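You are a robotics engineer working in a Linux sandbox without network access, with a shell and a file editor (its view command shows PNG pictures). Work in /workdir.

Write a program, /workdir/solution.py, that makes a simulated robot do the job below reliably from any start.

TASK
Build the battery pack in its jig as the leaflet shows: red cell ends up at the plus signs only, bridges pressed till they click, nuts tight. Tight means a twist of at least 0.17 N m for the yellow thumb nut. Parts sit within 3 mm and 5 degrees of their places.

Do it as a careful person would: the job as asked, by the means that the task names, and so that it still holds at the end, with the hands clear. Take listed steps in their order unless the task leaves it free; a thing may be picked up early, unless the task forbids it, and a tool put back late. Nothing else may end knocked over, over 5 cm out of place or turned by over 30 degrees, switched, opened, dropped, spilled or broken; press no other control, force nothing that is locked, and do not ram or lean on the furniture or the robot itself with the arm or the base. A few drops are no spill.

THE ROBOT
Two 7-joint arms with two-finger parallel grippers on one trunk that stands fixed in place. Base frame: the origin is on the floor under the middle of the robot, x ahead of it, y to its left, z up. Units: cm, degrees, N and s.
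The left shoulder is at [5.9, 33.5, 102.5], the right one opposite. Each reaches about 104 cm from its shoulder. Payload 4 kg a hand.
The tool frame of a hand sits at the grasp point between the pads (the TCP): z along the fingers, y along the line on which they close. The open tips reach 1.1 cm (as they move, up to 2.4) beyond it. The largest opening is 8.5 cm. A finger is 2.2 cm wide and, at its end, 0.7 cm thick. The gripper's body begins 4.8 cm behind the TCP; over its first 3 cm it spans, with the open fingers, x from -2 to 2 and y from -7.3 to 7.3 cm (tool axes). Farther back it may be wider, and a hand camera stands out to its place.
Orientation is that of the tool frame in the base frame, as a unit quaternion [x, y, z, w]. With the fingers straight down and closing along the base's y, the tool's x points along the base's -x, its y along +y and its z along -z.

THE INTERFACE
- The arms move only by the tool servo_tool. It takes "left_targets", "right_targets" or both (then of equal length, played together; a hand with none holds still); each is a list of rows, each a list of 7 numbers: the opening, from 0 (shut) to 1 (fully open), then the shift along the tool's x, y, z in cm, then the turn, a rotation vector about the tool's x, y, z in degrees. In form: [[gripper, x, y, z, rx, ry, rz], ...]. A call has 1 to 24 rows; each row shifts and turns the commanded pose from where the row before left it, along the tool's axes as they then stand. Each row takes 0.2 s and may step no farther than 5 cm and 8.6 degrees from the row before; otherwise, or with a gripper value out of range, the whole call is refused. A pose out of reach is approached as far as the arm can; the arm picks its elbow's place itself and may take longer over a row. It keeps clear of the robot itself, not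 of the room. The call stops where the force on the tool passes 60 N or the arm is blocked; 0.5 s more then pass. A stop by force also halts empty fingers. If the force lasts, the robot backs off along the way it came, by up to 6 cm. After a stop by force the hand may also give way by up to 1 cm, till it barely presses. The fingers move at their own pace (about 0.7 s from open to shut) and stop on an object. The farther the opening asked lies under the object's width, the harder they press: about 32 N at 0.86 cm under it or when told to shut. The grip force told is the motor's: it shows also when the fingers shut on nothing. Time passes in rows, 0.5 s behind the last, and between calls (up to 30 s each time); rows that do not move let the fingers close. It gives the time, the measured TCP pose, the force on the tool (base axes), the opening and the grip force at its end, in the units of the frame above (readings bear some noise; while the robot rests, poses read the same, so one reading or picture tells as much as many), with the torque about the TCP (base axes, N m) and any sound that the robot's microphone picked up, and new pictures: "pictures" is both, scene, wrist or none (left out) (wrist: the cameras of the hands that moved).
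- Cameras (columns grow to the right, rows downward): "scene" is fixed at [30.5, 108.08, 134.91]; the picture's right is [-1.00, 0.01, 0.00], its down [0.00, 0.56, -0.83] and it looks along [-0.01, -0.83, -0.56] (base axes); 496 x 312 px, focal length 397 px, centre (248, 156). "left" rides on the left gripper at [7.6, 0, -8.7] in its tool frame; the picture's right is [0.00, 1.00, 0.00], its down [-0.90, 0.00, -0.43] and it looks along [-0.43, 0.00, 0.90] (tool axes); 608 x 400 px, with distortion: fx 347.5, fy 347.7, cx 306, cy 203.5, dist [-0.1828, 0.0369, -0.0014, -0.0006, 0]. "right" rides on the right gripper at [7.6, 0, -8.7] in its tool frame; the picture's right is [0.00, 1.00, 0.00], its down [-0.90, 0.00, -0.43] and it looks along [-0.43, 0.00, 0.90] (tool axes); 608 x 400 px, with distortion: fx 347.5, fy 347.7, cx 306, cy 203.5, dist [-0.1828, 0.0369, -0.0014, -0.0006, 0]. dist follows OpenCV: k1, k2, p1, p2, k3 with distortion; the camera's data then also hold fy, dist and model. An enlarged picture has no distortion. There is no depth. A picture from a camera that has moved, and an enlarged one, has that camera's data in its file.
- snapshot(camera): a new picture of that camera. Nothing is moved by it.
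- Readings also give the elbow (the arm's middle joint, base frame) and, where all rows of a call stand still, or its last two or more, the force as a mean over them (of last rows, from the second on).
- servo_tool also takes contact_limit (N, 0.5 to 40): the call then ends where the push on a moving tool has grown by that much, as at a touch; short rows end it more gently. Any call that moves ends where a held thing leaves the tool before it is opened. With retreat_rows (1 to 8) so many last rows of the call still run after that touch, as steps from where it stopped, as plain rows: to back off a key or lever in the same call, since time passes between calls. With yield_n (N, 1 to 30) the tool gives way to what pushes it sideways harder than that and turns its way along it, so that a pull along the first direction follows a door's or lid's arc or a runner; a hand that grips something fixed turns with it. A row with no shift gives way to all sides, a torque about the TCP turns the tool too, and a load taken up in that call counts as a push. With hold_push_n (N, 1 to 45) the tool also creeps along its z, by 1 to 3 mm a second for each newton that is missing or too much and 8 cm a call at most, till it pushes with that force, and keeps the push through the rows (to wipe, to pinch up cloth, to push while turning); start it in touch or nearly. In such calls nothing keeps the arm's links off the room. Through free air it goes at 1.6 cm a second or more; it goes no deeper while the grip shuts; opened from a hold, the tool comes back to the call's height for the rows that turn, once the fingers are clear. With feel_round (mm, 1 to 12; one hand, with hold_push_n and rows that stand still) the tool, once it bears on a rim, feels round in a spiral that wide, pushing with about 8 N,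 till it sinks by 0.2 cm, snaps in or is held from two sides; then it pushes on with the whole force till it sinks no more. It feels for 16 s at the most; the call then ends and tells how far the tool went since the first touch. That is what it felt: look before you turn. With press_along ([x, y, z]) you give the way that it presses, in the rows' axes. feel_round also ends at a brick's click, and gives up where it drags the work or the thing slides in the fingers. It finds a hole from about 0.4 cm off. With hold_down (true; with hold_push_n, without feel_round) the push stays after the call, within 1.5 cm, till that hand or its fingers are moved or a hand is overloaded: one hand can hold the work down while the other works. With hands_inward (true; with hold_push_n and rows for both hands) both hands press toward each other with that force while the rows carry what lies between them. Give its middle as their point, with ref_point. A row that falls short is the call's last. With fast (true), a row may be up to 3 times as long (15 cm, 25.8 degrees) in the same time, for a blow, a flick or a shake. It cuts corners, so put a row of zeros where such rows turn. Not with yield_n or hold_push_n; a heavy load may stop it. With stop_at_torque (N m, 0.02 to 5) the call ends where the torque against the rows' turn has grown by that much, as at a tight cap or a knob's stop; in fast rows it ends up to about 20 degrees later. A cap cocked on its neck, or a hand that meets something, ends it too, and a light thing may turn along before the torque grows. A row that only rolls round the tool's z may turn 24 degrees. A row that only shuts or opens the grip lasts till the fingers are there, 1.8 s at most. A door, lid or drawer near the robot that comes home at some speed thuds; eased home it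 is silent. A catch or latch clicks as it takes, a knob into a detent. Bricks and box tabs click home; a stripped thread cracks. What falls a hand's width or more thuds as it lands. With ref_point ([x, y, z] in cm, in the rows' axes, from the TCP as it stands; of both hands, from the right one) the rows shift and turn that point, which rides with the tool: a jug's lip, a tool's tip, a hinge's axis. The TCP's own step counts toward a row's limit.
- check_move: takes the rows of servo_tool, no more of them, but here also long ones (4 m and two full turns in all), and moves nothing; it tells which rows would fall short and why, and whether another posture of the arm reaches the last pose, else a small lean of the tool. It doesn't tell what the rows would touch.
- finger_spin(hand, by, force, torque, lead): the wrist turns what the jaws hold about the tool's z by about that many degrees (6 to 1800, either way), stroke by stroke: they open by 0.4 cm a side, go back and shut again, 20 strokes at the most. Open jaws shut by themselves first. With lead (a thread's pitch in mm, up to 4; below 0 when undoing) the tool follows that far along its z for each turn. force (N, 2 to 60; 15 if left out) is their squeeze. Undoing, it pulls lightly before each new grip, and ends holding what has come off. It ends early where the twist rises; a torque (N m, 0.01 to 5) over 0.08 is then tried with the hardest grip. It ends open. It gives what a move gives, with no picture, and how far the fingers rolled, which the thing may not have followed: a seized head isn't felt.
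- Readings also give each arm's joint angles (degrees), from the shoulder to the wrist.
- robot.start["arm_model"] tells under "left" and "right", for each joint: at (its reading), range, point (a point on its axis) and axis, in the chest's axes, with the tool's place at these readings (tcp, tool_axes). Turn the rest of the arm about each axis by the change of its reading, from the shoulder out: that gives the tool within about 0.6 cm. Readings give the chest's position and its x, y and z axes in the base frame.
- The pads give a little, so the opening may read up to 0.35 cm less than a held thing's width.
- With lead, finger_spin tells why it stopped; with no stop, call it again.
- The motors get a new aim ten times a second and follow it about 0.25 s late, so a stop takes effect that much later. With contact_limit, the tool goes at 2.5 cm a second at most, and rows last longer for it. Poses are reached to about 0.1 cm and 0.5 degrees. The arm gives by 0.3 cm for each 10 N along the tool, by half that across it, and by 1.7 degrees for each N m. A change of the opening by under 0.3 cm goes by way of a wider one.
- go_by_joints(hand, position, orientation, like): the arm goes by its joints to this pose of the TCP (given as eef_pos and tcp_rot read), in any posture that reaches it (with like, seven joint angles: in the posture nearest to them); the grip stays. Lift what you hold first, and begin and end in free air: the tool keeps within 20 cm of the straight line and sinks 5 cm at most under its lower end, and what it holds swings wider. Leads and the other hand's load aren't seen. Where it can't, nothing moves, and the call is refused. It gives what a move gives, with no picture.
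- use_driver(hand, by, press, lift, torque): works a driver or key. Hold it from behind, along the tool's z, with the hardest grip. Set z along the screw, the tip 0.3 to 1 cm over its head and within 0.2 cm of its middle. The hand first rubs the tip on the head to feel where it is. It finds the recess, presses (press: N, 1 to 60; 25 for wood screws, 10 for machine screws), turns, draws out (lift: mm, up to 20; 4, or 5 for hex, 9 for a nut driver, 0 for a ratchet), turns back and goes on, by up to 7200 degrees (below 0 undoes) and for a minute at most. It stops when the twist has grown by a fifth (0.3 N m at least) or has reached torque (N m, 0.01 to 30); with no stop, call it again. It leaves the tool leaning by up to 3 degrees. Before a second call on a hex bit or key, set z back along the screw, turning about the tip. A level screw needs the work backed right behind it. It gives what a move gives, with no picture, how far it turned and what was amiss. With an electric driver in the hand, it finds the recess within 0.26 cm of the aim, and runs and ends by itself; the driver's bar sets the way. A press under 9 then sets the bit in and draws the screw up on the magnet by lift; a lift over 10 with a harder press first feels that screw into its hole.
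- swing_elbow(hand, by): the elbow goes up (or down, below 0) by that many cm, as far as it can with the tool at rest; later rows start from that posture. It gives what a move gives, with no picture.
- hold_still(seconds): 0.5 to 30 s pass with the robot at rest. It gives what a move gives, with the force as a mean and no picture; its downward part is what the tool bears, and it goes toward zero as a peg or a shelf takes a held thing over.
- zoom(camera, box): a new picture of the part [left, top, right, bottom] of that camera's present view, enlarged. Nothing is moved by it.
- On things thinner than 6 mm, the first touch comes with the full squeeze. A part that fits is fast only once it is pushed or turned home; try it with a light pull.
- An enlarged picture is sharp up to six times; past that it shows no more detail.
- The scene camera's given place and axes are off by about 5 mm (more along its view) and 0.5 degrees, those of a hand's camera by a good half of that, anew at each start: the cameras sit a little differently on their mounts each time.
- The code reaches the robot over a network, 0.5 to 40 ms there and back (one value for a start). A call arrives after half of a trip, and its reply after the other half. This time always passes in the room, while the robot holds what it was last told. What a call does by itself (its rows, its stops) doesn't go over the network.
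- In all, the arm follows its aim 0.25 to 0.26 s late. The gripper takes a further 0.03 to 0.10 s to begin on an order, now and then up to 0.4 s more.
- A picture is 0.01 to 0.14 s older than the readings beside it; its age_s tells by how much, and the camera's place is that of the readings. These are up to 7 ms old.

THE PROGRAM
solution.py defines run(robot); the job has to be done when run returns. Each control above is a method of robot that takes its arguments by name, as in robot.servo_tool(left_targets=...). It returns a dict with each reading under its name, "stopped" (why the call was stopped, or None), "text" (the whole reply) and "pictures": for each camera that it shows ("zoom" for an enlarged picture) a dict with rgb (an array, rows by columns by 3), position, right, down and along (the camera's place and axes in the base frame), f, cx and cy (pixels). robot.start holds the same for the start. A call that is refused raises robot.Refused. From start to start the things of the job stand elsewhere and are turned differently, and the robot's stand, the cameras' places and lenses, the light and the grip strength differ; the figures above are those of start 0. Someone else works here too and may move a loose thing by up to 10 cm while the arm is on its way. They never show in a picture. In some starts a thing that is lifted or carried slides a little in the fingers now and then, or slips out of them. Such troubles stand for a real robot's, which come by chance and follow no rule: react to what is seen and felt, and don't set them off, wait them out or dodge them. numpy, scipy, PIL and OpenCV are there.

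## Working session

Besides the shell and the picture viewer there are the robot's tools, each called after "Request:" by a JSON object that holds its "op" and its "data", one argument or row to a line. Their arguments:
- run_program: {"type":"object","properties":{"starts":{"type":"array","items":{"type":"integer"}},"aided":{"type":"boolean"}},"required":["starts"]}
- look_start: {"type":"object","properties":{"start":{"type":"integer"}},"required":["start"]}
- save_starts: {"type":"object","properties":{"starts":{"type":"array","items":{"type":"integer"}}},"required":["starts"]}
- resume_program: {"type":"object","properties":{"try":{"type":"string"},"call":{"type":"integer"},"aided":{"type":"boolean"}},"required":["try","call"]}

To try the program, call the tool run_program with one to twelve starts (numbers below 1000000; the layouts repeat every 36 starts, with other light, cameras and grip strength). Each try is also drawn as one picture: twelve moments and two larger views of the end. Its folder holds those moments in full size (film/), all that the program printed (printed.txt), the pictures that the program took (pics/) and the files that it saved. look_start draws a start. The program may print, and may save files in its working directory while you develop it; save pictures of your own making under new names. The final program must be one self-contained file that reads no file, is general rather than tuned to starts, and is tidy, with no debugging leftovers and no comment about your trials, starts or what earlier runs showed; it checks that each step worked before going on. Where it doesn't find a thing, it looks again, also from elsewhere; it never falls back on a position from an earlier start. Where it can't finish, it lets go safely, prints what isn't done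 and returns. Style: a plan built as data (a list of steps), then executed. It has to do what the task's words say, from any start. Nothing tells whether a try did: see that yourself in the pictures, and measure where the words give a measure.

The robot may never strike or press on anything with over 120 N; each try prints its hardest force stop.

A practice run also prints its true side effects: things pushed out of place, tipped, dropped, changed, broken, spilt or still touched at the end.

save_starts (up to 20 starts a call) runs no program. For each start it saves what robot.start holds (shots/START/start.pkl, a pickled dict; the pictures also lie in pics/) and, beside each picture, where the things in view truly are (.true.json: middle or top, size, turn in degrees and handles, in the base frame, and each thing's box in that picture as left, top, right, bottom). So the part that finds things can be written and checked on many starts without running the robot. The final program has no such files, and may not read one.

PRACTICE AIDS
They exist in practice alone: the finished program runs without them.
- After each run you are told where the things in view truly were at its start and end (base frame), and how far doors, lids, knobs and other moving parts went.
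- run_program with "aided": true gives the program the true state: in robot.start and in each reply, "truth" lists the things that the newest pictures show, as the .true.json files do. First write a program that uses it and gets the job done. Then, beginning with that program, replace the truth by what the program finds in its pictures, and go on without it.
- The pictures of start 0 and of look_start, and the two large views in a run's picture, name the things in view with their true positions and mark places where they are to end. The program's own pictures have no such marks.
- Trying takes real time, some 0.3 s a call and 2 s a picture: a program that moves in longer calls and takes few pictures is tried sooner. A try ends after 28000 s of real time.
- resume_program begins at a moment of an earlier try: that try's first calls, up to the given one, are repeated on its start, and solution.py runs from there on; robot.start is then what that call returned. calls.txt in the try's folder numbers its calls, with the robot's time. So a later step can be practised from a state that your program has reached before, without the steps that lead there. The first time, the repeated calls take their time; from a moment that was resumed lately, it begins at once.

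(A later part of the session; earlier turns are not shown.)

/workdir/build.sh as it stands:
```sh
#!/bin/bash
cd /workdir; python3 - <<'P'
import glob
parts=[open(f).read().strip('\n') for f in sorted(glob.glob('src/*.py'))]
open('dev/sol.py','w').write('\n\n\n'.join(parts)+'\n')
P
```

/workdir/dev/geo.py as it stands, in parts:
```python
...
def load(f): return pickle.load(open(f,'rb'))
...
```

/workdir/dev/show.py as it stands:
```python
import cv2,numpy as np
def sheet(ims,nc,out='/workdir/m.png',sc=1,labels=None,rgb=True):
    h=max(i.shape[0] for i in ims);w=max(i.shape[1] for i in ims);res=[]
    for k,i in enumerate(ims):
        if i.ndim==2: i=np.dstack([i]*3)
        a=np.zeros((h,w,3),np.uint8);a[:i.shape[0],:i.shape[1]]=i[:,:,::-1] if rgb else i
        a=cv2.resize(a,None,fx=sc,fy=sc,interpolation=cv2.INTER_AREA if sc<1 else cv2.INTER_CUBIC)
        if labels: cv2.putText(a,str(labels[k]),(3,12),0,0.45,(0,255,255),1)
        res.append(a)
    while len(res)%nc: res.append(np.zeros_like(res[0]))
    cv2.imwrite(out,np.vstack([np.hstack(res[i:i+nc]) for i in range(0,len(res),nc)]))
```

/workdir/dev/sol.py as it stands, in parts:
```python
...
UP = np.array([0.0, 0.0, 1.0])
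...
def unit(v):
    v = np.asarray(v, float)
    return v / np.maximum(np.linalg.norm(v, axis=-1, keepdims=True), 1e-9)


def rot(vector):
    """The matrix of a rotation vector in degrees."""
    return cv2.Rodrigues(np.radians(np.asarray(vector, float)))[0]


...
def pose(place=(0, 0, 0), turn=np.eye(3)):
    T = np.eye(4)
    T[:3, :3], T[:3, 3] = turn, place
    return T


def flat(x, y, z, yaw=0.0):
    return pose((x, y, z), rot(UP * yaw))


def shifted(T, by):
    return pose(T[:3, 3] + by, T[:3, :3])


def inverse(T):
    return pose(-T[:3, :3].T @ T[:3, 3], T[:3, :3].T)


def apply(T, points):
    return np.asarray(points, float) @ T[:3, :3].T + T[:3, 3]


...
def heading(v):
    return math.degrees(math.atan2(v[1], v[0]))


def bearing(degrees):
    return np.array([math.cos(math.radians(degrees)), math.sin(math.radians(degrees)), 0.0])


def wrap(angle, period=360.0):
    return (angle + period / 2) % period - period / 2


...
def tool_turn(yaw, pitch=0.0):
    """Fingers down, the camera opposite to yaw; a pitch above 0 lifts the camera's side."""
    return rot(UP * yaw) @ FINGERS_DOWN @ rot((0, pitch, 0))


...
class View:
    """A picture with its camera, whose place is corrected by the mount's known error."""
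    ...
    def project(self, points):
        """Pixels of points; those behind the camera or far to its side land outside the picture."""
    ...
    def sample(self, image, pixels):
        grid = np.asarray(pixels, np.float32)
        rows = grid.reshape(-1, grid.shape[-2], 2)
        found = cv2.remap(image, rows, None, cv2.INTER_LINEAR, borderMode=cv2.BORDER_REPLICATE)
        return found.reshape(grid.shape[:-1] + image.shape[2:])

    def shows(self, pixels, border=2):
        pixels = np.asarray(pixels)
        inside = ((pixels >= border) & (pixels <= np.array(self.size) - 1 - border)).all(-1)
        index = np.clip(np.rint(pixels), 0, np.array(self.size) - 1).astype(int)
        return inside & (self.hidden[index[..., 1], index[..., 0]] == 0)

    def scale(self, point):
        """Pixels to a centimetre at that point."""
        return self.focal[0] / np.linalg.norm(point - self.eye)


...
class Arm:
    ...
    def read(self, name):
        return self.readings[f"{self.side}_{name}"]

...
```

View /workdir/m.png

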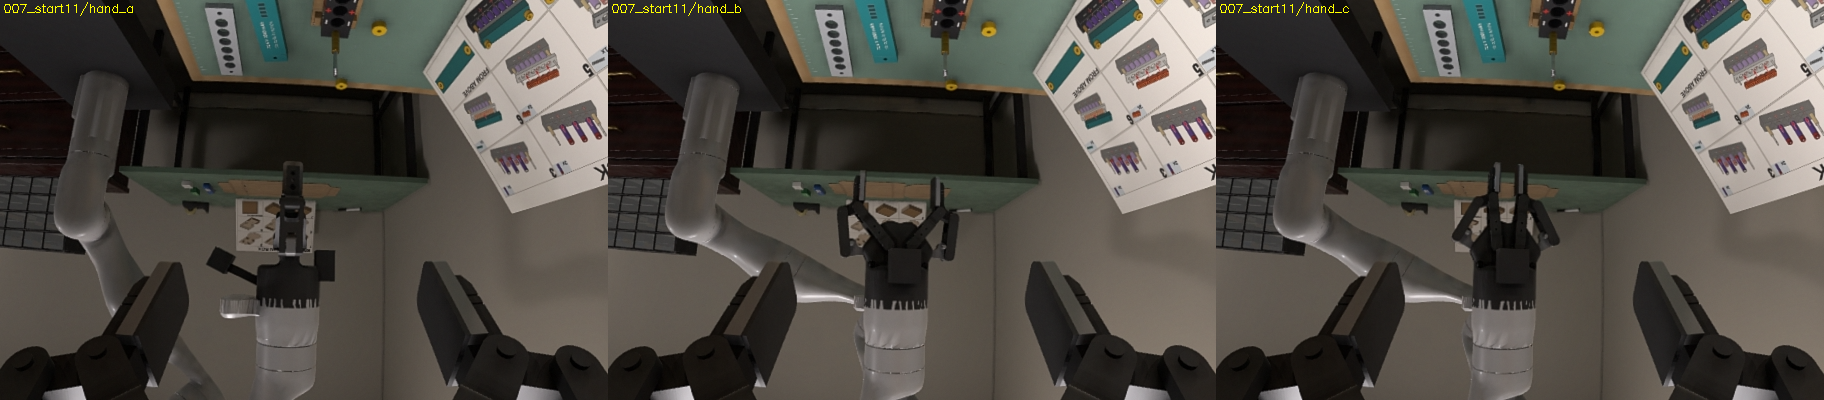

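```bash
cd /workdir; cat > /tmp/a.py <<'E'
import sys,pickle; sys.path.insert(0,'dev')
from sol import *
from show import *
def tip(gap): return math.sqrt(5.715**2-(gap/2-0.55)**2)-3.29
def blocks(gap):
    h,t=gap/2,tip(gap)
    finger=[(1.1,h,h+0.75,t-3.8,t),(1.1,h,h+1.4,t-3.8,t-1.8),(1.7,h-0.1,h+3.3,t-5.5,t-3.7),(2.0,0,h/4+5.2,t-8,t-5.5),(2.0,0,h/4+6.3,-9.5,t-7.5)]
    b=[(-x,x,*sorted((s*a,s*c)),z0,z1) for x,a,c,z0,z1 in finger for s in(1,-1)]
    b+=[(-2,2,-3,3,-9,-4.8),(-5.2,3.8,-4.0,4.0,-17,-8.3),(3.8,10.2,-1.9,1.9,-12,-8.2),(3.8,8.3,-4.6,4.6,-17.5,-14.3),(-4.4,4.4,-4.4,4.4,-35,-17)]
    return np.array(b).reshape(-1,3,2)
ims=[]
for n,T,g in(('a',pose((45.14,-12,99.93),tool_turn(0)),8.5),('b',pose((44.85,-11.97,100.06),tool_turn(80)),8.5),('c',pose((44.85,-11.97,100.06),tool_turn(80)),2.1)):
    v=View(pickle.load(open(f'runs/007_start11/hand_{n}.pkl','rb')))
    S=4; im=cv2.resize((255*(v.rgb/255.)**0.6).astype(np.uint8),None,fx=S,fy=S,interpolation=cv2.INTER_CUBIC)
    for b in blocks(g):
        px=(v.project(apply(T,list(itertools.product(*b))))+0.5)*S
        cv2.polylines(im,[cv2.convexHull(px.astype(np.int32))],True,(255,0,0),1)
    ims.append(im[140*S:380*S,200*S:360*S])
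sheet(ims,3)
E
python3 /tmp/a.py
```

```text
(no output)
```

View /workdir/m.png

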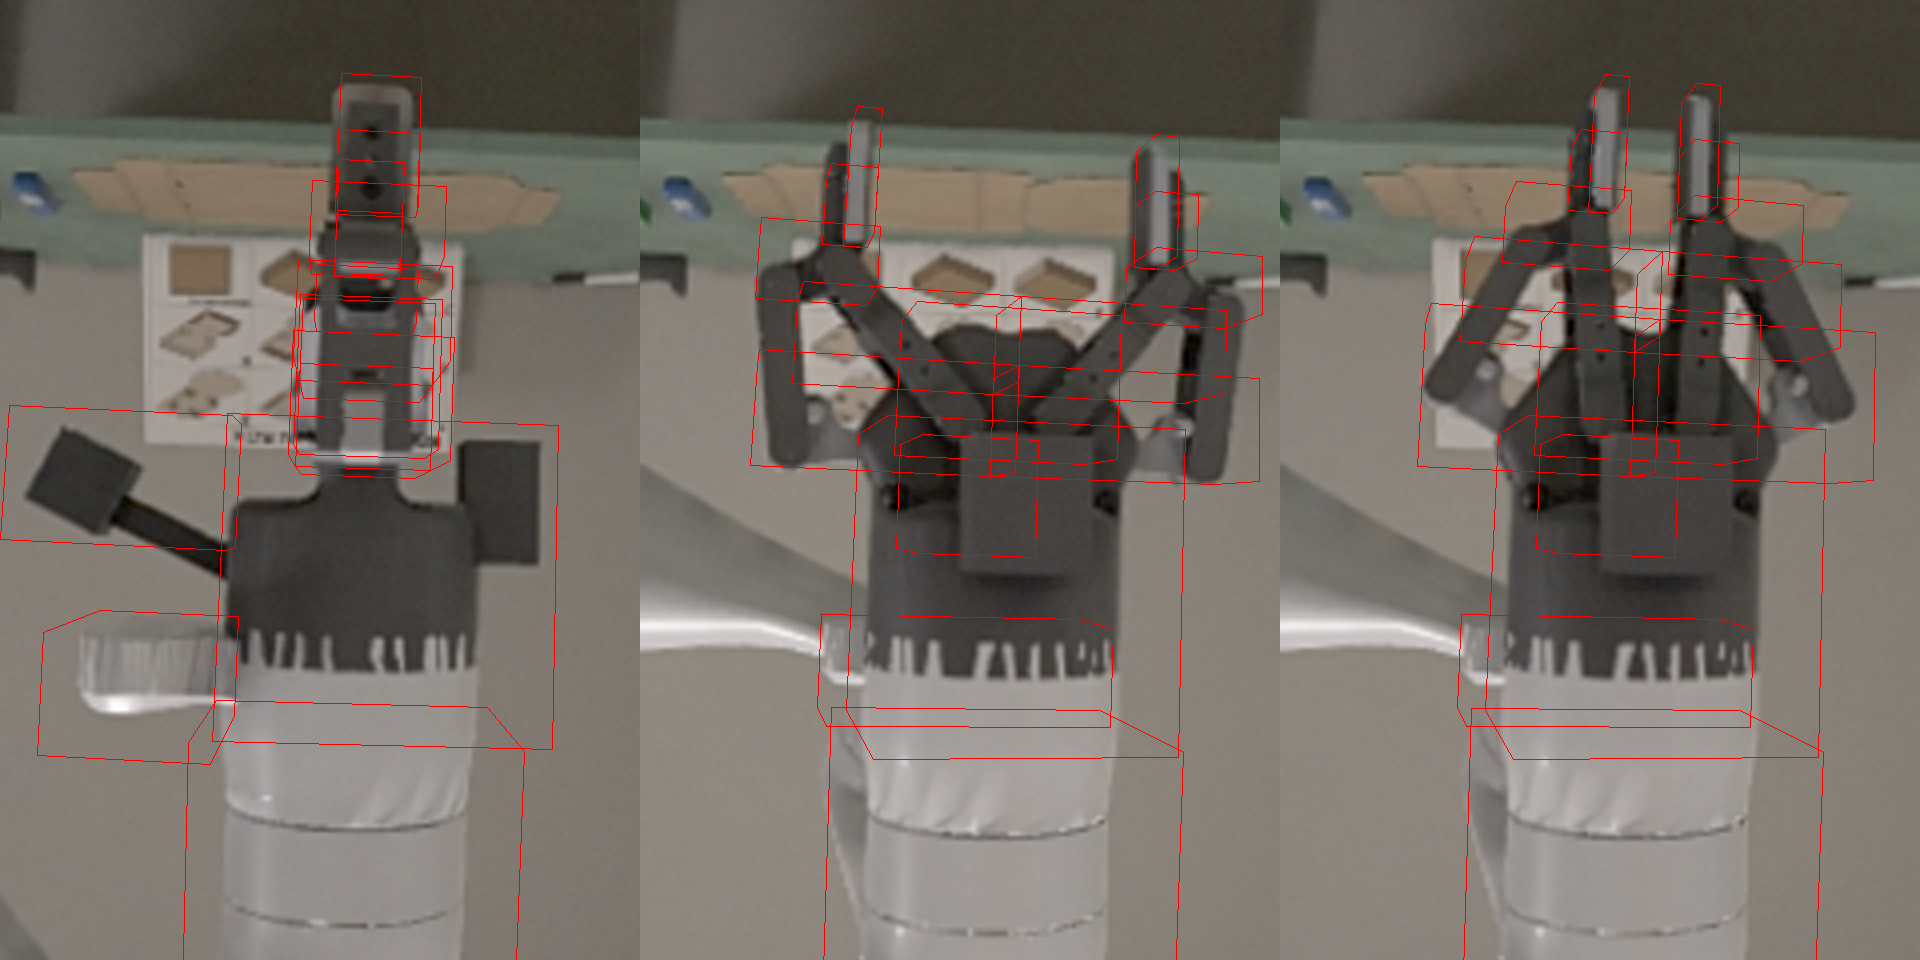

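```bash
cd /workdir; cat > src/15_parts.py <<'E'

# ---------------------------------------------------------------- the things, as measured

PITCH = 2.3
POCKETS = PITCH * (np.arange(6) - 2.5)
POSTS = np.array([-7.9, 7.9])
PLUS = np.arange(6) % 2 == 0
SIGN_Y, SIGN_Z = 1.55, 3.65
POST_TIP, SLEEVE_TOP, RACK_FLOOR = 10.9, 7.0, 0.4


def circle(radius, z, x=0.0, count=24):
    """Points on a level circle, each with its outward direction."""
    out = np.array([bearing(360 * (i + 0.5) / count) for i in range(count)])
    return np.hstack([out * radius + (x, 0, z), out])


def rectangle(length, width, z, step=0.4):
    """Points on a level rectangle, each with its outward direction."""
    def spread(size):
        count = max(round(size / step), 2)
        return (np.arange(count) + 0.5) * size / count - size / 2
    return np.array([(x, s * width / 2, z, 0, s, 0) for s in (-1, 1) for x in spread(length)]
                    + [(s * length / 2, y, z, s, 0, 0) for s in (-1, 1) for y in spread(width)])


def grid(*axes):
    return np.array(list(itertools.product(*map(np.atleast_1d, axes))), float)


@dataclass(eq=False)
class Shape:
    """A kind of thing. Its axes sit in its middle, z up as it stands; a cell's z points to its red end."""
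    name: str
    size: tuple
    count: int = 1
    round: bool = False
    body: tuple = None       # the heights between which its outline holds
    marks: tuple = ()        # holes and prints on its end faces
    grip_z: float = 0.0      # how far down the pads come
    rests: list = field(default_factory=list)

    def rim(self, z, step=0.4):
        length, width, _ = self.size
        return circle(width / 2, z, count=round(7 / step)) if self.round else rectangle(length, width, z, step)

    def surface(self, step):
        length, width, height = self.size
        levels = np.linspace(-height / 2, height / 2, math.ceil(height / step) + 1)
        inner = grid(np.arange(step - length / 2, length / 2 - step / 2, step), (-width / 4, width / 4), height / 2)
        return np.vstack([inner, *(self.rim(z, step)[:, :3] for z in levels)])


def holes(radius, z, places):
    return tuple(circle(radius, z, x) for x in places)


CELL = Shape("cell", (1.8, 1.8, 6.5), 6, True, (-3.2, 3.1), (circle(0.36, 3.25), circle(0.68, -3.25)), 1.2)
SPACER = Shape("spacer", (18.0, 4.0, 1.0), 1, False, (-0.5, 0.5),
               holes(0.98, 0.5, POCKETS) + holes(0.4, 0.5, POSTS), -0.25)
BRIDGE = Shape("bridge", (4.3, 2.0, 1.5), 3, False, (-0.25, 0.75), (rectangle(3.0, 0.7, 0.75, 0.3),), -0.1)
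HOOD = Shape("hood", (18.0, 4.0, 1.8), 1, False, (-0.9, 0.9), holes(0.35, 0.9, POSTS), -0.45)
NUT = Shape("nut", (2.3, 2.3, 1.4), 2, True, (-0.7, 0.7), (circle(0.33, 0.7),), -0.35)
RACK = Shape("rack", (17.5, 4.0, 2.5), 1, False, (-1.25, 1.25), holes(1.05, 1.25, POCKETS * 2.8 / PITCH))
E
cat > src/40_fit.py <<'E'

# ---------------------------------------------------------------- measuring a thing by its edges

PROFILE_STEP = 0.5


def visible_edges(shape, eye):
    """Points on the edges that show from an eye in the shape's own axes, and each edge's direction."""
    found = []
    for z, face_shows in zip(shape.body, (eye[2] < shape.body[0], eye[2] > shape.body[1])):
        rim = shape.rim(z, 0.25 if shape.size[0] < 9 else 0.5)
        found.append(rim[face_shows | (((eye - rim[:, :3]) * rim[:, 3:]).sum(1) > 0)])
    found += [mark for mark in shape.marks if (eye[2] - mark[0, 2]) * mark[0, 2] > 0]
    found = np.vstack(found)
    points, directions = found[:, :3], np.cross(UP, found[:, 3:])
    radius, away = shape.size[0] / 2, np.hypot(*eye[:2])
    if shape.round and away > 2 * radius:
        heights = np.arange(shape.body[0] + 0.3, shape.body[1] - 0.2, 0.35)
        flanks = [radius * bearing(heading(eye) + s * math.degrees(math.acos(radius / away))) + UP * z
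                  for s in (-1, 1) for z in heights]
        points, directions = np.vstack([points, flanks]), np.vstack([directions, [UP] * len(flanks)])
    return points, directions


def edge_profiles(view, pixels, normals, reach):
    """How strongly the colour changes along each normal: for choosing an edge, and for placing it."""
    steps = np.arange(-reach - 1, reach + 2) * PROFILE_STEP
    colours = view.sample(view.even, pixels[:, None] + steps[:, None] * normals[:, None])
    logs = np.log(colours + 0.12)
    change = logs[:, 2:] - logs[:, :-2]
    strength = np.linalg.norm(change - 0.6 * change.mean(-1, keepdims=True), axis=-1)
    return strength / (strength + 0.06), np.linalg.norm(colours[:, 2:] - colours[:, :-2], axis=-1)


def best_on_grid(strength, slopes, spread):
    """The move within the spread that lays the most edges onto changes of colour."""
    pixels_moved = np.percentile(np.abs(slopes), 90, axis=0) * spread
    counts = np.clip(np.rint(pixels_moved / 1.2), 0, 9).astype(int)
    moves = grid(*(np.arange(-n, n + 1) * s / max(n, 1) for n, s in zip(counts, spread)))
    slack = 1 + 2 * round(np.max(pixels_moved / np.maximum(counts, 1)) * 0.5 / PROFILE_STEP - 0.5)
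    strength = cv2.dilate(strength, np.ones((1, max(slack, 1)), np.uint8))
    last = strength.shape[1] - 1
    index = np.clip(np.rint(moves @ slopes.T / PROFILE_STEP) + last // 2, 0, last).astype(int)
    scores = strength[np.arange(len(slopes)), index].mean(1) - 0.01 * ((moves / spread) ** 2).sum(1)
    return moves[scores.argmax()]


def edge_offsets(strength, sharpness, doubt):
    """Pixels from each point to its edge, and how much that edge counts."""
    steps = (np.arange(strength.shape[1]) - strength.shape[1] // 2) * PROFILE_STEP
    peaks = (sharpness[:, 1:-1] >= sharpness[:, :-2]) & (sharpness[:, 1:-1] > sharpness[:, 2:])
    merit = peaks * strength[:, 1:-1] ** 2 * np.exp(-0.5 * (steps[1:-1] / doubt) ** 2)
    rows, at = np.arange(len(merit)), merit.argmax(1) + 1
    before, peak, after = (sharpness[rows, at + i] for i in (-1, 0, 1))
    between = np.clip(0.5 * (after - before) / np.maximum(2 * peak - before - after, 1e-6), -0.5, 0.5)
    return steps[at] + between * PROFILE_STEP, (merit.max(1) > 0) * np.clip(strength[rows, at] * 3 - 0.6, 0, 1)


def fit_edges(view, shape, guess, spread, frame=None):
    """The pose near a guess that fits the picture, and the share of its edges that are found there.

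    The spread tells how far it may shift and turn along each axis of the frame.
    """
    frame = pose(guess[:3, 3]) if frame is None else frame
    free = np.flatnonzero(spread)
    spread = np.array(spread, float)[free]

    def moved(x):
        full = np.zeros(6)
        full[free] = x
        return frame @ pose(full[:3], rot(full[3:])) @ inverse(frame) @ guess

    x = np.zeros(len(free))
    for doubt in (None, 3.0, 2.0, 1.5, 1.2):
        T = moved(x)
        points, directions = visible_edges(shape, apply(inverse(T), view.eye))
        pixels = view.project(apply(T, points))
        shown = view.shows(pixels)
        if shown.sum() < 12:
            return guess, 0.0
        points, directions, pixels = points[shown], directions[shown], pixels[shown]
        normals = unit(view.project(apply(T, points + 0.01 * directions)) - pixels)[:, ::-1] * (1, -1)
        slopes = np.column_stack([((view.project(apply(moved(x + step), points)) - pixels) * normals).sum(1) / 0.01
                                  for step in 0.01 * np.eye(len(x))])
        if doubt is None:
            reach = math.ceil(min((np.abs(slopes) @ spread).max(), 80) / PROFILE_STEP)
            x = best_on_grid(edge_profiles(view, pixels, normals, reach)[0], slopes, spread)
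            continue
        offsets, trust = edge_offsets(*edge_profiles(view, pixels, normals, round(5 * doubt)), doubt)
        step, prior = np.zeros(len(x)), np.diag(4 / spread ** 2)
        for _ in range(4):
            weights = trust / (1 + ((offsets - slopes @ step) / (0.45 * doubt)) ** 2)
            step = np.linalg.solve(slopes.T * weights @ slopes + prior, slopes.T * weights @ offsets - prior @ x)
        x = x + step
    return moved(x), float(np.mean(trust * (np.abs(offsets - slopes @ step) < 1.2)))
E
./build.sh; python3 - <<'E'
import pickle
for s in (0,5,7,12):
    d=pickle.load(open(f'/workdir/runs/012_start{s}/data.pkl','rb')); print(d.keys(), d['calib'])
E
```

```text
dict_keys(['pics', 'truth', 'start', 's', 'calib']) (array([[-1.24148570e-03,  9.99999229e-01,  0.00000000e+00,
         4.54860411e+01],
       [-9.99999229e-01, -1.24148570e-03,  0.00000000e+00,
         3.15230168e+01],
       [ 0.00000000e+00,  0.00000000e+00,  1.00000000e+00,
         7.45590114e+01],
       [ 0.00000000e+00,  0.00000000e+00,  0.00000000e+00,
         1.00000000e+00]]), {'left': array([-0.06714727,  0.09638324, -0.16835925,  0.09310043,  0.07112659,
        0.07412325]), 'right': array([-0.0715539 ,  0.22811895, -0.17133476,  0.03401577,  0.12812111,
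        0.11678442])})
dict_keys(['pics', 'truth', 'start', 's', 'calib']) (array([[-0.70968142,  0.70452273,  0.        , 65.10707633],
       [-0.70452273, -0.70968142,  0.        , -6.35159228],
       [ 0.        ,  0.        ,  1.        , 74.30761489],
       [ 0.        ,  0.        ,  0.        ,  1.        ]]), {'left': array([0.29077282, 0.03492733, 0.04343263, 0.36582275, 0.20927121,
       0.32416324]), 'right': array([ 0.10492003, -0.03241621,  0.3744962 ,  0.0494909 , -0.13269396,
        0.35477453])})
dict_keys(['pics', 'truth', 'start', 's', 'calib']) (array([[-1.89544625e-03,  9.99998204e-01,  0.00000000e+00,
         6.05226915e+01],
       [-9.99998204e-01, -1.89544625e-03,  0.00000000e+00,
        -3.49212224e+00],
       [ 0.00000000e+00,  0.00000000e+00,  1.00000000e+00,
         7.45141005e+01],
       [ 0.00000000e+00,  0.00000000e+00,  0.00000000e+00,
         1.00000000e+00]]), {'left': array([-0.23153591,  0.03975886, -0.23360415, -0.16437445, -0.16202601,
        0.02269716]), 'right': array([-0.00934303,  0.09954271, -0.27720194, -0.05588369,  0.06517989,
        0.08245941])})
dict_keys(['pics', 'truth', 'start', 's', 'calib']) (array([[-0.70536334,  0.70884594,  0.        , 61.54492172],
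       [-0.70884594, -0.70536334,  0.        , -2.82670882],
       [ 0.        ,  0.        ,  1.        , 74.37850031],
       [ 0.        ,  0.        ,  0.        ,  1.        ]]), {'left': array([-0.10785846,  0.05195791, -0.40592622,  0.02678589,  0.30007387,
       -0.02904978]), 'right': array([-0.08693143, -0.09455623, -0.03208866, -0.11036038,  0.01745297,
        0.38744767])})
```

```bash
cd /workdir; cat > src/32_hand.py <<'E'

# ---------------------------------------------------------------- the room that a hand takes

PAD_HALF = 1.1
# from and to along the tool's x, y and z: palm, body, sensor box, camera, wrist module, wrist
HAND_BODY = [(-2, 2, -3, 3, -9, -4.8), (-3.8, 3.8, -4, 4, -17, -9.3), (-5.3, -3.3, -1.9, 1.9, -12.4, -8.3),
             (3.8, 10.2, -1.7, 1.7, -12, -8.2), (3.8, 8.3, -4.6, 4.6, -17.5, -14.3), (-4.4, 4.4, -4.4, 4.4, -36, -17)]


def tip_reach(gap):
    """How far the finger tips stand beyond the TCP at this opening."""
    return math.sqrt(5.715 ** 2 - (gap / 2 - 0.55) ** 2) - 3.29


def finger_blocks(gap):
    h, tip = gap / 2, tip_reach(gap)
    links = [(PAD_HALF, h, h + 0.75, tip - 3.8, tip), (PAD_HALF, h, h + 1.35, tip - 3.8, tip - 0.8),
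             (1.8, h - 0.1, h + 3.3, tip - 5.5, tip - 3.8),
             (2.0, 0.3, max(h + 3.2, h / 4 + 5.2), tip - 7.5, tip - 5.5), (2.0, 0.0, h / 4 + 6.3, -9.5, tip - 7.5)]
    return np.array([(-x, x, *sorted((s * near, s * far)), back, front)
                     for x, near, far, back, front in links for s in (1, -1)]).reshape(-1, 3, 2)


def hand_blocks(gap):
    return np.vstack([finger_blocks(gap), np.reshape(HAND_BODY, (-1, 3, 2))])


def distance_to_blocks(points, blocks):
    """The least distance from the points to the blocks; below 0 for a point inside."""
    if not len(points):
        return math.inf
    beyond = np.abs(points[:, None] - blocks.mean(2)) - (blocks[..., 1] - blocks[..., 0]) / 2
    return float((np.linalg.norm(beyond.clip(0), axis=2) + beyond.max(2).clip(None, 0)).min())
E
python3 - <<'E'
import re
s=open('/workdir/src/20_view.py').read()
s=s.replace('''    def scale(self, point):''','''    def hide(self, points, margin=0):
        """Leave out the part of the picture that the hull of the points covers."""
        ahead = points[(points - self.eye) @ self.camera[:3, 2] > 0.5]
        if len(ahead) > 2:
            hull = cv2.convexHull(np.rint(self.project(ahead)).astype(np.int32))
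            cv2.fillConvexPoly(self.hidden, hull, 1)
            cv2.polylines(self.hidden, [hull], True, 1, 2 * margin + 1)

    def scale(self, point):''')
open('/workdir/src/20_view.py','w').write(s)
E
./build.sh; cat > dev/tlib.py <<'E'
import sys,pickle,time; sys.path.insert(0,'/workdir/dev')
from sol import *
import sol
from show import *
np.set_printoptions(precision=2,suppress=True,linewidth=200)
NAMES={'purple cell':CELL,'cell spacer':SPACER,'link bridge':BRIDGE,'pack hood':HOOD,'yellow thumb nut':NUT}
def tpose(t,dz=0):
    T=flat(*t['centre'][:2],np.mean(t['foot_top_z'])+dz,t['yaw'])
    return T@pose(turn=rot((180,0,0))) if t['tilt']>170 else T
def load(s):
    d=pickle.load(open(f'/workdir/runs/012_start{s}/data.pkl','rb')); B,E=d['calib']
    d['level']=B[2,3]+3.5-SIGN_Z; d['base']=B.copy(); d['base'][2,3]=d['level']
    return d
def mkview(d,p):
    v=View(p,d['calib'][1][p['side']])
    for b in finger_blocks(p['gap']): v.hide(apply(p['tool'],grid(*b)),4)
    return v
def draw(v,shape,T,S=5,pad=14,im=None):
    pts,_=visible_edges(shape,apply(inverse(T),v.eye)); px=v.project(apply(T,pts))
    lo=np.maximum(px.min(0)-pad,0).astype(int); hi=np.minimum(px.max(0)+pad,v.size).astype(int)
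    S=min(S,420/max(hi-lo))
    im=cv2.resize(v.rgb[lo[1]:hi[1],lo[0]:hi[0]],None,fx=S,fy=S,interpolation=cv2.INTER_CUBIC)
    for q in px: cv2.circle(im,tuple(np.rint(((q-lo+0.5)*S-0.5)*8).astype(int)),8,(0,255,0),-1,cv2.LINE_AA,3)
    return im
E
cat > /tmp/a.py <<'E'
import sys; sys.path.insert(0,'/workdir/dev')
from tlib import *
rng=np.random.default_rng(0); ims=[];lab=[];res={}
for s in (0,5,7,12):
    d=load(s)
    for i,p in enumerate(d['pics']):
        if p['tag'] not in NAMES: continue
        v=mkview(d,p)
        if s==5 and i==28: cv2.imwrite('/workdir/m2.png',(v.rgb[:,:,::-1]//2+v.hidden[...,None]*100).astype(np.uint8))
        for t in d['truth']:
            if t['name'] not in NAMES: continue
            sh=NAMES[t['name']]; T=tpose(t,d['level']-74.2)
            c=v.project(T[:3,3])
            if not v.shows(c,60) or v.scale(T[:3,3])<11: continue
            G=shifted(T,[*rng.uniform(-.3,.3,2),0])@flat(0,0,0,rng.uniform(-2,2))
            t0=time.time()
            F,q=fit_edges(v,sh,G,(0.5,0.5,0,0,0,0 if sh.round else 4 if sh.size[0]>9 else 10))
            e=(F-T)[:2,3]; ye=wrap(heading(F[:3,0])-heading(T[:3,0]))
            res.setdefault((sh.name,t['tilt']>170),[]).append((*e,0 if sh.round else ye,q,time.time()-t0))
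            if (np.hypot(*e)>0.15 or rng.random()<0.08) and len(ims)<20: ims.append(draw(v,sh,F)); lab.append(f'{s}/{i} {e} {q:.2f}')
for k,r in res.items():
    r=np.array(r); print(k,len(r),'rms',np.sqrt((r**2).mean(0)),'max',np.abs(r).max(0),'minq',r[:,3].min().round(2))
sheet(ims,5,labels=lab,sc=0.9)
E
python3 /tmp/a.py
```

```text
('spacer', False) 7 rms [0.05 0.04 0.36 0.98 0.01] max [0.09 0.06 0.62 1.   0.02] minq 0.97
('hood', False) 13 rms [0.06 0.07 0.21 1.   0.01] max [0.11 0.13 0.38 1.   0.01] minq 0.98
('nut', False) 22 rms [0.05 0.05 0.   0.8  0.  ] max [0.14 0.1  0.   0.9  0.  ] minq 0.7
('cell', False) 37 rms [0.07 0.07 0.   0.96 0.  ] max [0.13 0.17 0.   1.   0.  ] minq 0.87
('cell', True) 47 rms [0.11 0.14 0.   0.72 0.  ] max [0.6  0.85 0.   0.93 0.  ] minq 0.49
('bridge', False) 26 rms [0.06 0.05 0.54 0.84 0.  ] max [0.16 0.14 1.18 0.98 0.01] minq 0.67
```

View /workdir/m.png

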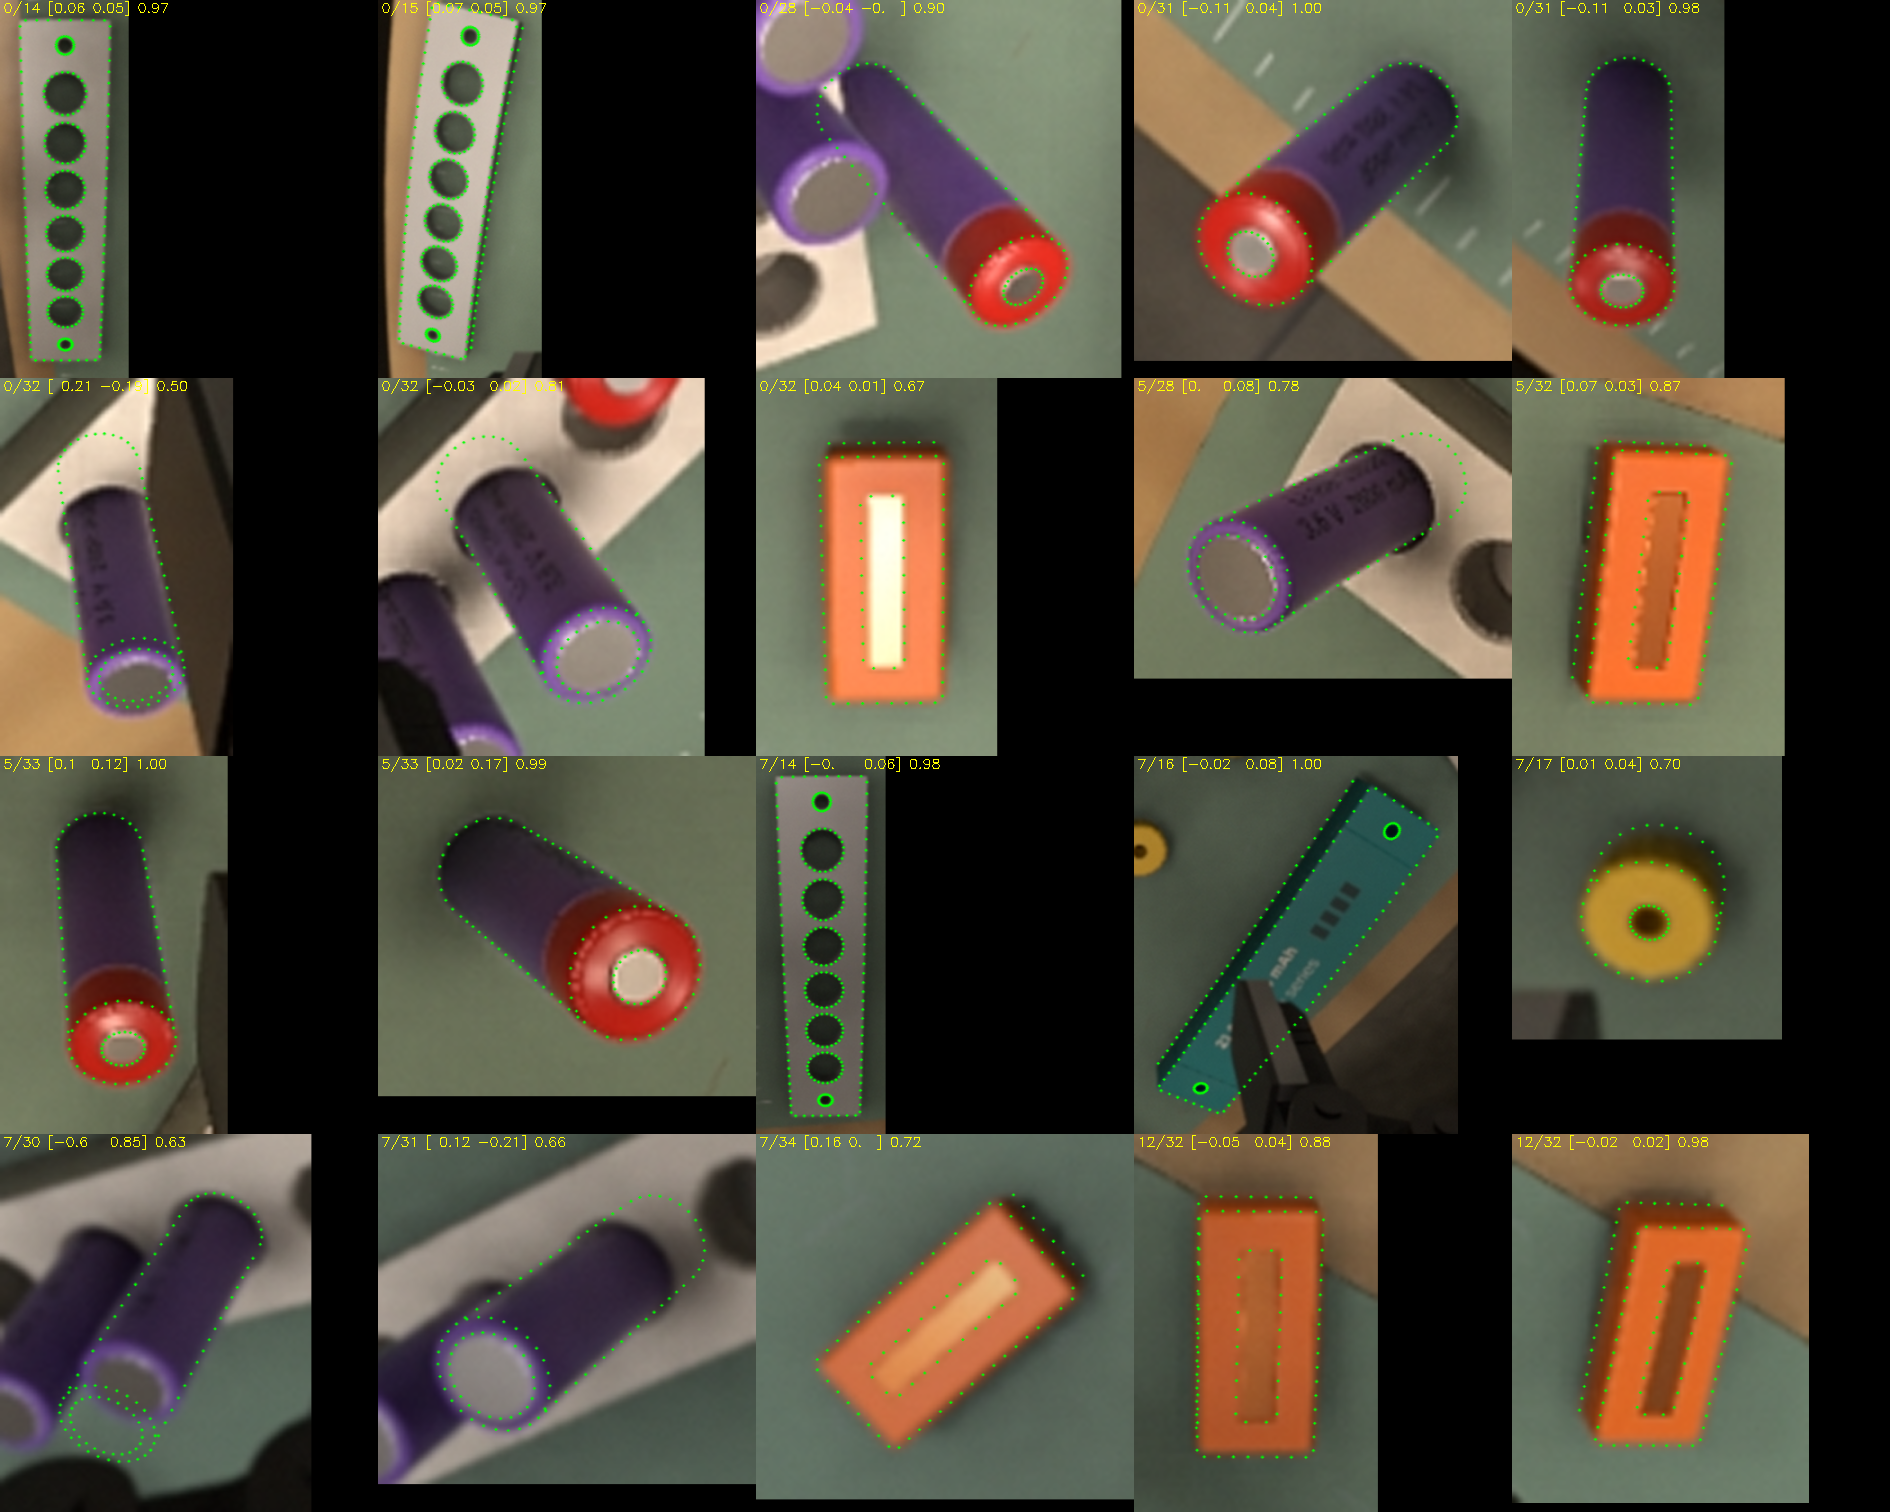

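```bash
cd /workdir; python3 - <<'E'
s=open('/workdir/src/40_fit.py').read()
s=s.replace('''def fit_edges(view, shape, guess, spread, frame=None):''','''def fit_edges(view, shape, guess, spread, frame=None, floor=-math.inf):''')
s=s.replace('''    The spread tells how far it may shift and turn along each axis of the frame.
''','''    The spread tells how far it may shift and turn along each axis of the frame. Nothing shows below the floor.
''')
s=s.replace("shown = view.shows(pixels)\n","shown = view.shows(pixels) & (apply(T, points)[:, 2] > floor)\n")
s=s.replace('''        found.append(rim[face_shows | (((eye - rim[:, :3]) * rim[:, 3:]).sum(1) > 0)])
''','''        side_shows = ((eye - rim[:, :3]) * rim[:, 3:]).sum(1) > 0
        found.append(rim[face_shows ^ side_shows if shape is CELL else face_shows | side_shows])
''')
open('/workdir/src/40_fit.py','w').write(s)
E
./build.sh; cat > /tmp/b.py <<'E'
import sys; sys.path.insert(0,'/workdir/dev')
from tlib import *
def build(sh,th):
    if sh is CELL: sh.size=(2*th[0],2*th[0],6.5); sh.body=(th[1],th[2]); sh.marks=(circle(th[3],3.25),circle(th[4],-3.25))
    if sh is NUT: sh.size=(2*th[0],2*th[0],1.4); sh.body=(th[1],0.7); sh.marks=(circle(th[2],0.7),)
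    if sh is BRIDGE: sh.size=(th[0],th[1],1.5); sh.body=(th[2],th[3]); sh.marks=(rectangle(th[4],th[5],0.75,0.3),)
    if sh is SPACER: sh.size=(th[0],th[1],1); sh.marks=holes(th[2],.5,POCKETS)+holes(th[3],.5,(-th[4],th[4]))
    if sh is HOOD: sh.size=(th[0],th[1],1.8); sh.marks=holes(th[2],.9,(-th[3],th[3])); sh.body=(th[4],0.9)
TH={CELL:[.9,-3.2,3.1,.36,.68],NUT:[1.15,-.3,.33],BRIDGE:[4.3,2,-.25,.75,2.9,.6],SPACER:[18,4,.98,.4,7.9],HOOD:[18,4,.35,7.9,-.9]}
obs=[]
for s in (0,5,7,12):
    d=load(s)
    for i,p in enumerate(d['pics']):
        v=mkview(d,p)
        for t in d['truth']:
            if t['name'] not in NAMES: continue
            sh=NAMES[t['name']]; T=tpose(t,d['level']-74.2)
            if not v.shows(v.project(T[:3,3]),50) or v.scale(T[:3,3])<13 or 0<t['tilt']<170: continue
            obs.append((sh,v,T,77.2 if t['foot_top_z'][0]>74.4 else -1e9))
for sh,th in TH.items():
    th=np.array(th,float)
    for it in range(4):
        build(sh,th); H=np.eye(len(th))*1; g=np.zeros(len(th)); n=0; qs=[]
        for s2,v,T,fl in obs:
            if s2 is not sh: continue
            F,q=fit_edges(v,sh,T,(0.3,0.3,0,0,0,0 if sh.round else 3),floor=fl); qs.append(q)
            if q<0.7: continue
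            eye=apply(inverse(F),v.eye); pts,dr=visible_edges(sh,eye); px=v.project(apply(F,pts)); ok=v.shows(px)&(apply(F,pts)[:,2]>fl)
            nr=unit(v.project(apply(F,pts+.01*dr))-px)[:,::-1]*(1,-1)
            off,tr=edge_offsets(*edge_profiles(v,px,nr,10),2.0); w=tr*ok/(1+(off/1.0)**2)
            J=[]
            try:
                for k in range(len(th)):
                    build(sh,th+1e-4*np.eye(len(th))[k]); J.append(((v.project(apply(F,visible_edges(sh,eye)[0]))-px)*nr).sum(1)/1e-4)
            except ValueError: build(sh,th); continue
            build(sh,th); J=np.array(J).T
            K=np.array([((v.project(apply(shifted(F,e[:3]*1e-3)@flat(0,0,0,e[3]*1e-3),pts))-px)*nr).sum(1)/1e-3 for e in np.eye(4)[[0,1] if sh.round else [0,1,3]]]).T
            sw=np.sqrt(w)[:,None]; J*=sw; K*=sw; r=off*sw[:,0]; Pk=K@np.linalg.pinv(K); J-=Pk@J
            H+=J.T@J; g+=J.T@r; n+=1
        th=th+np.linalg.solve(H,g)
    print(sh.name,n,len(qs),np.round(th,3).tolist(),np.mean(qs))
E
python3 /tmp/b.py
```

```text
cell 91 92 [0.887, -3.213, 3.148, 0.367, 0.69] 0.9477661277936853
nut 21 21 [1.103, -0.337, 0.298] 0.8913518729664031
bridge 21 21 [4.243, 1.937, -0.343, 0.625, 2.996, 0.555] 0.9446739611171541
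spacer 4 4 [18.021, 4.027, 0.963, 0.341, 7.889] 1.0
hood 6 6 [17.928, 3.97, 0.308, 7.899, -0.859] 0.9983198543389639
```

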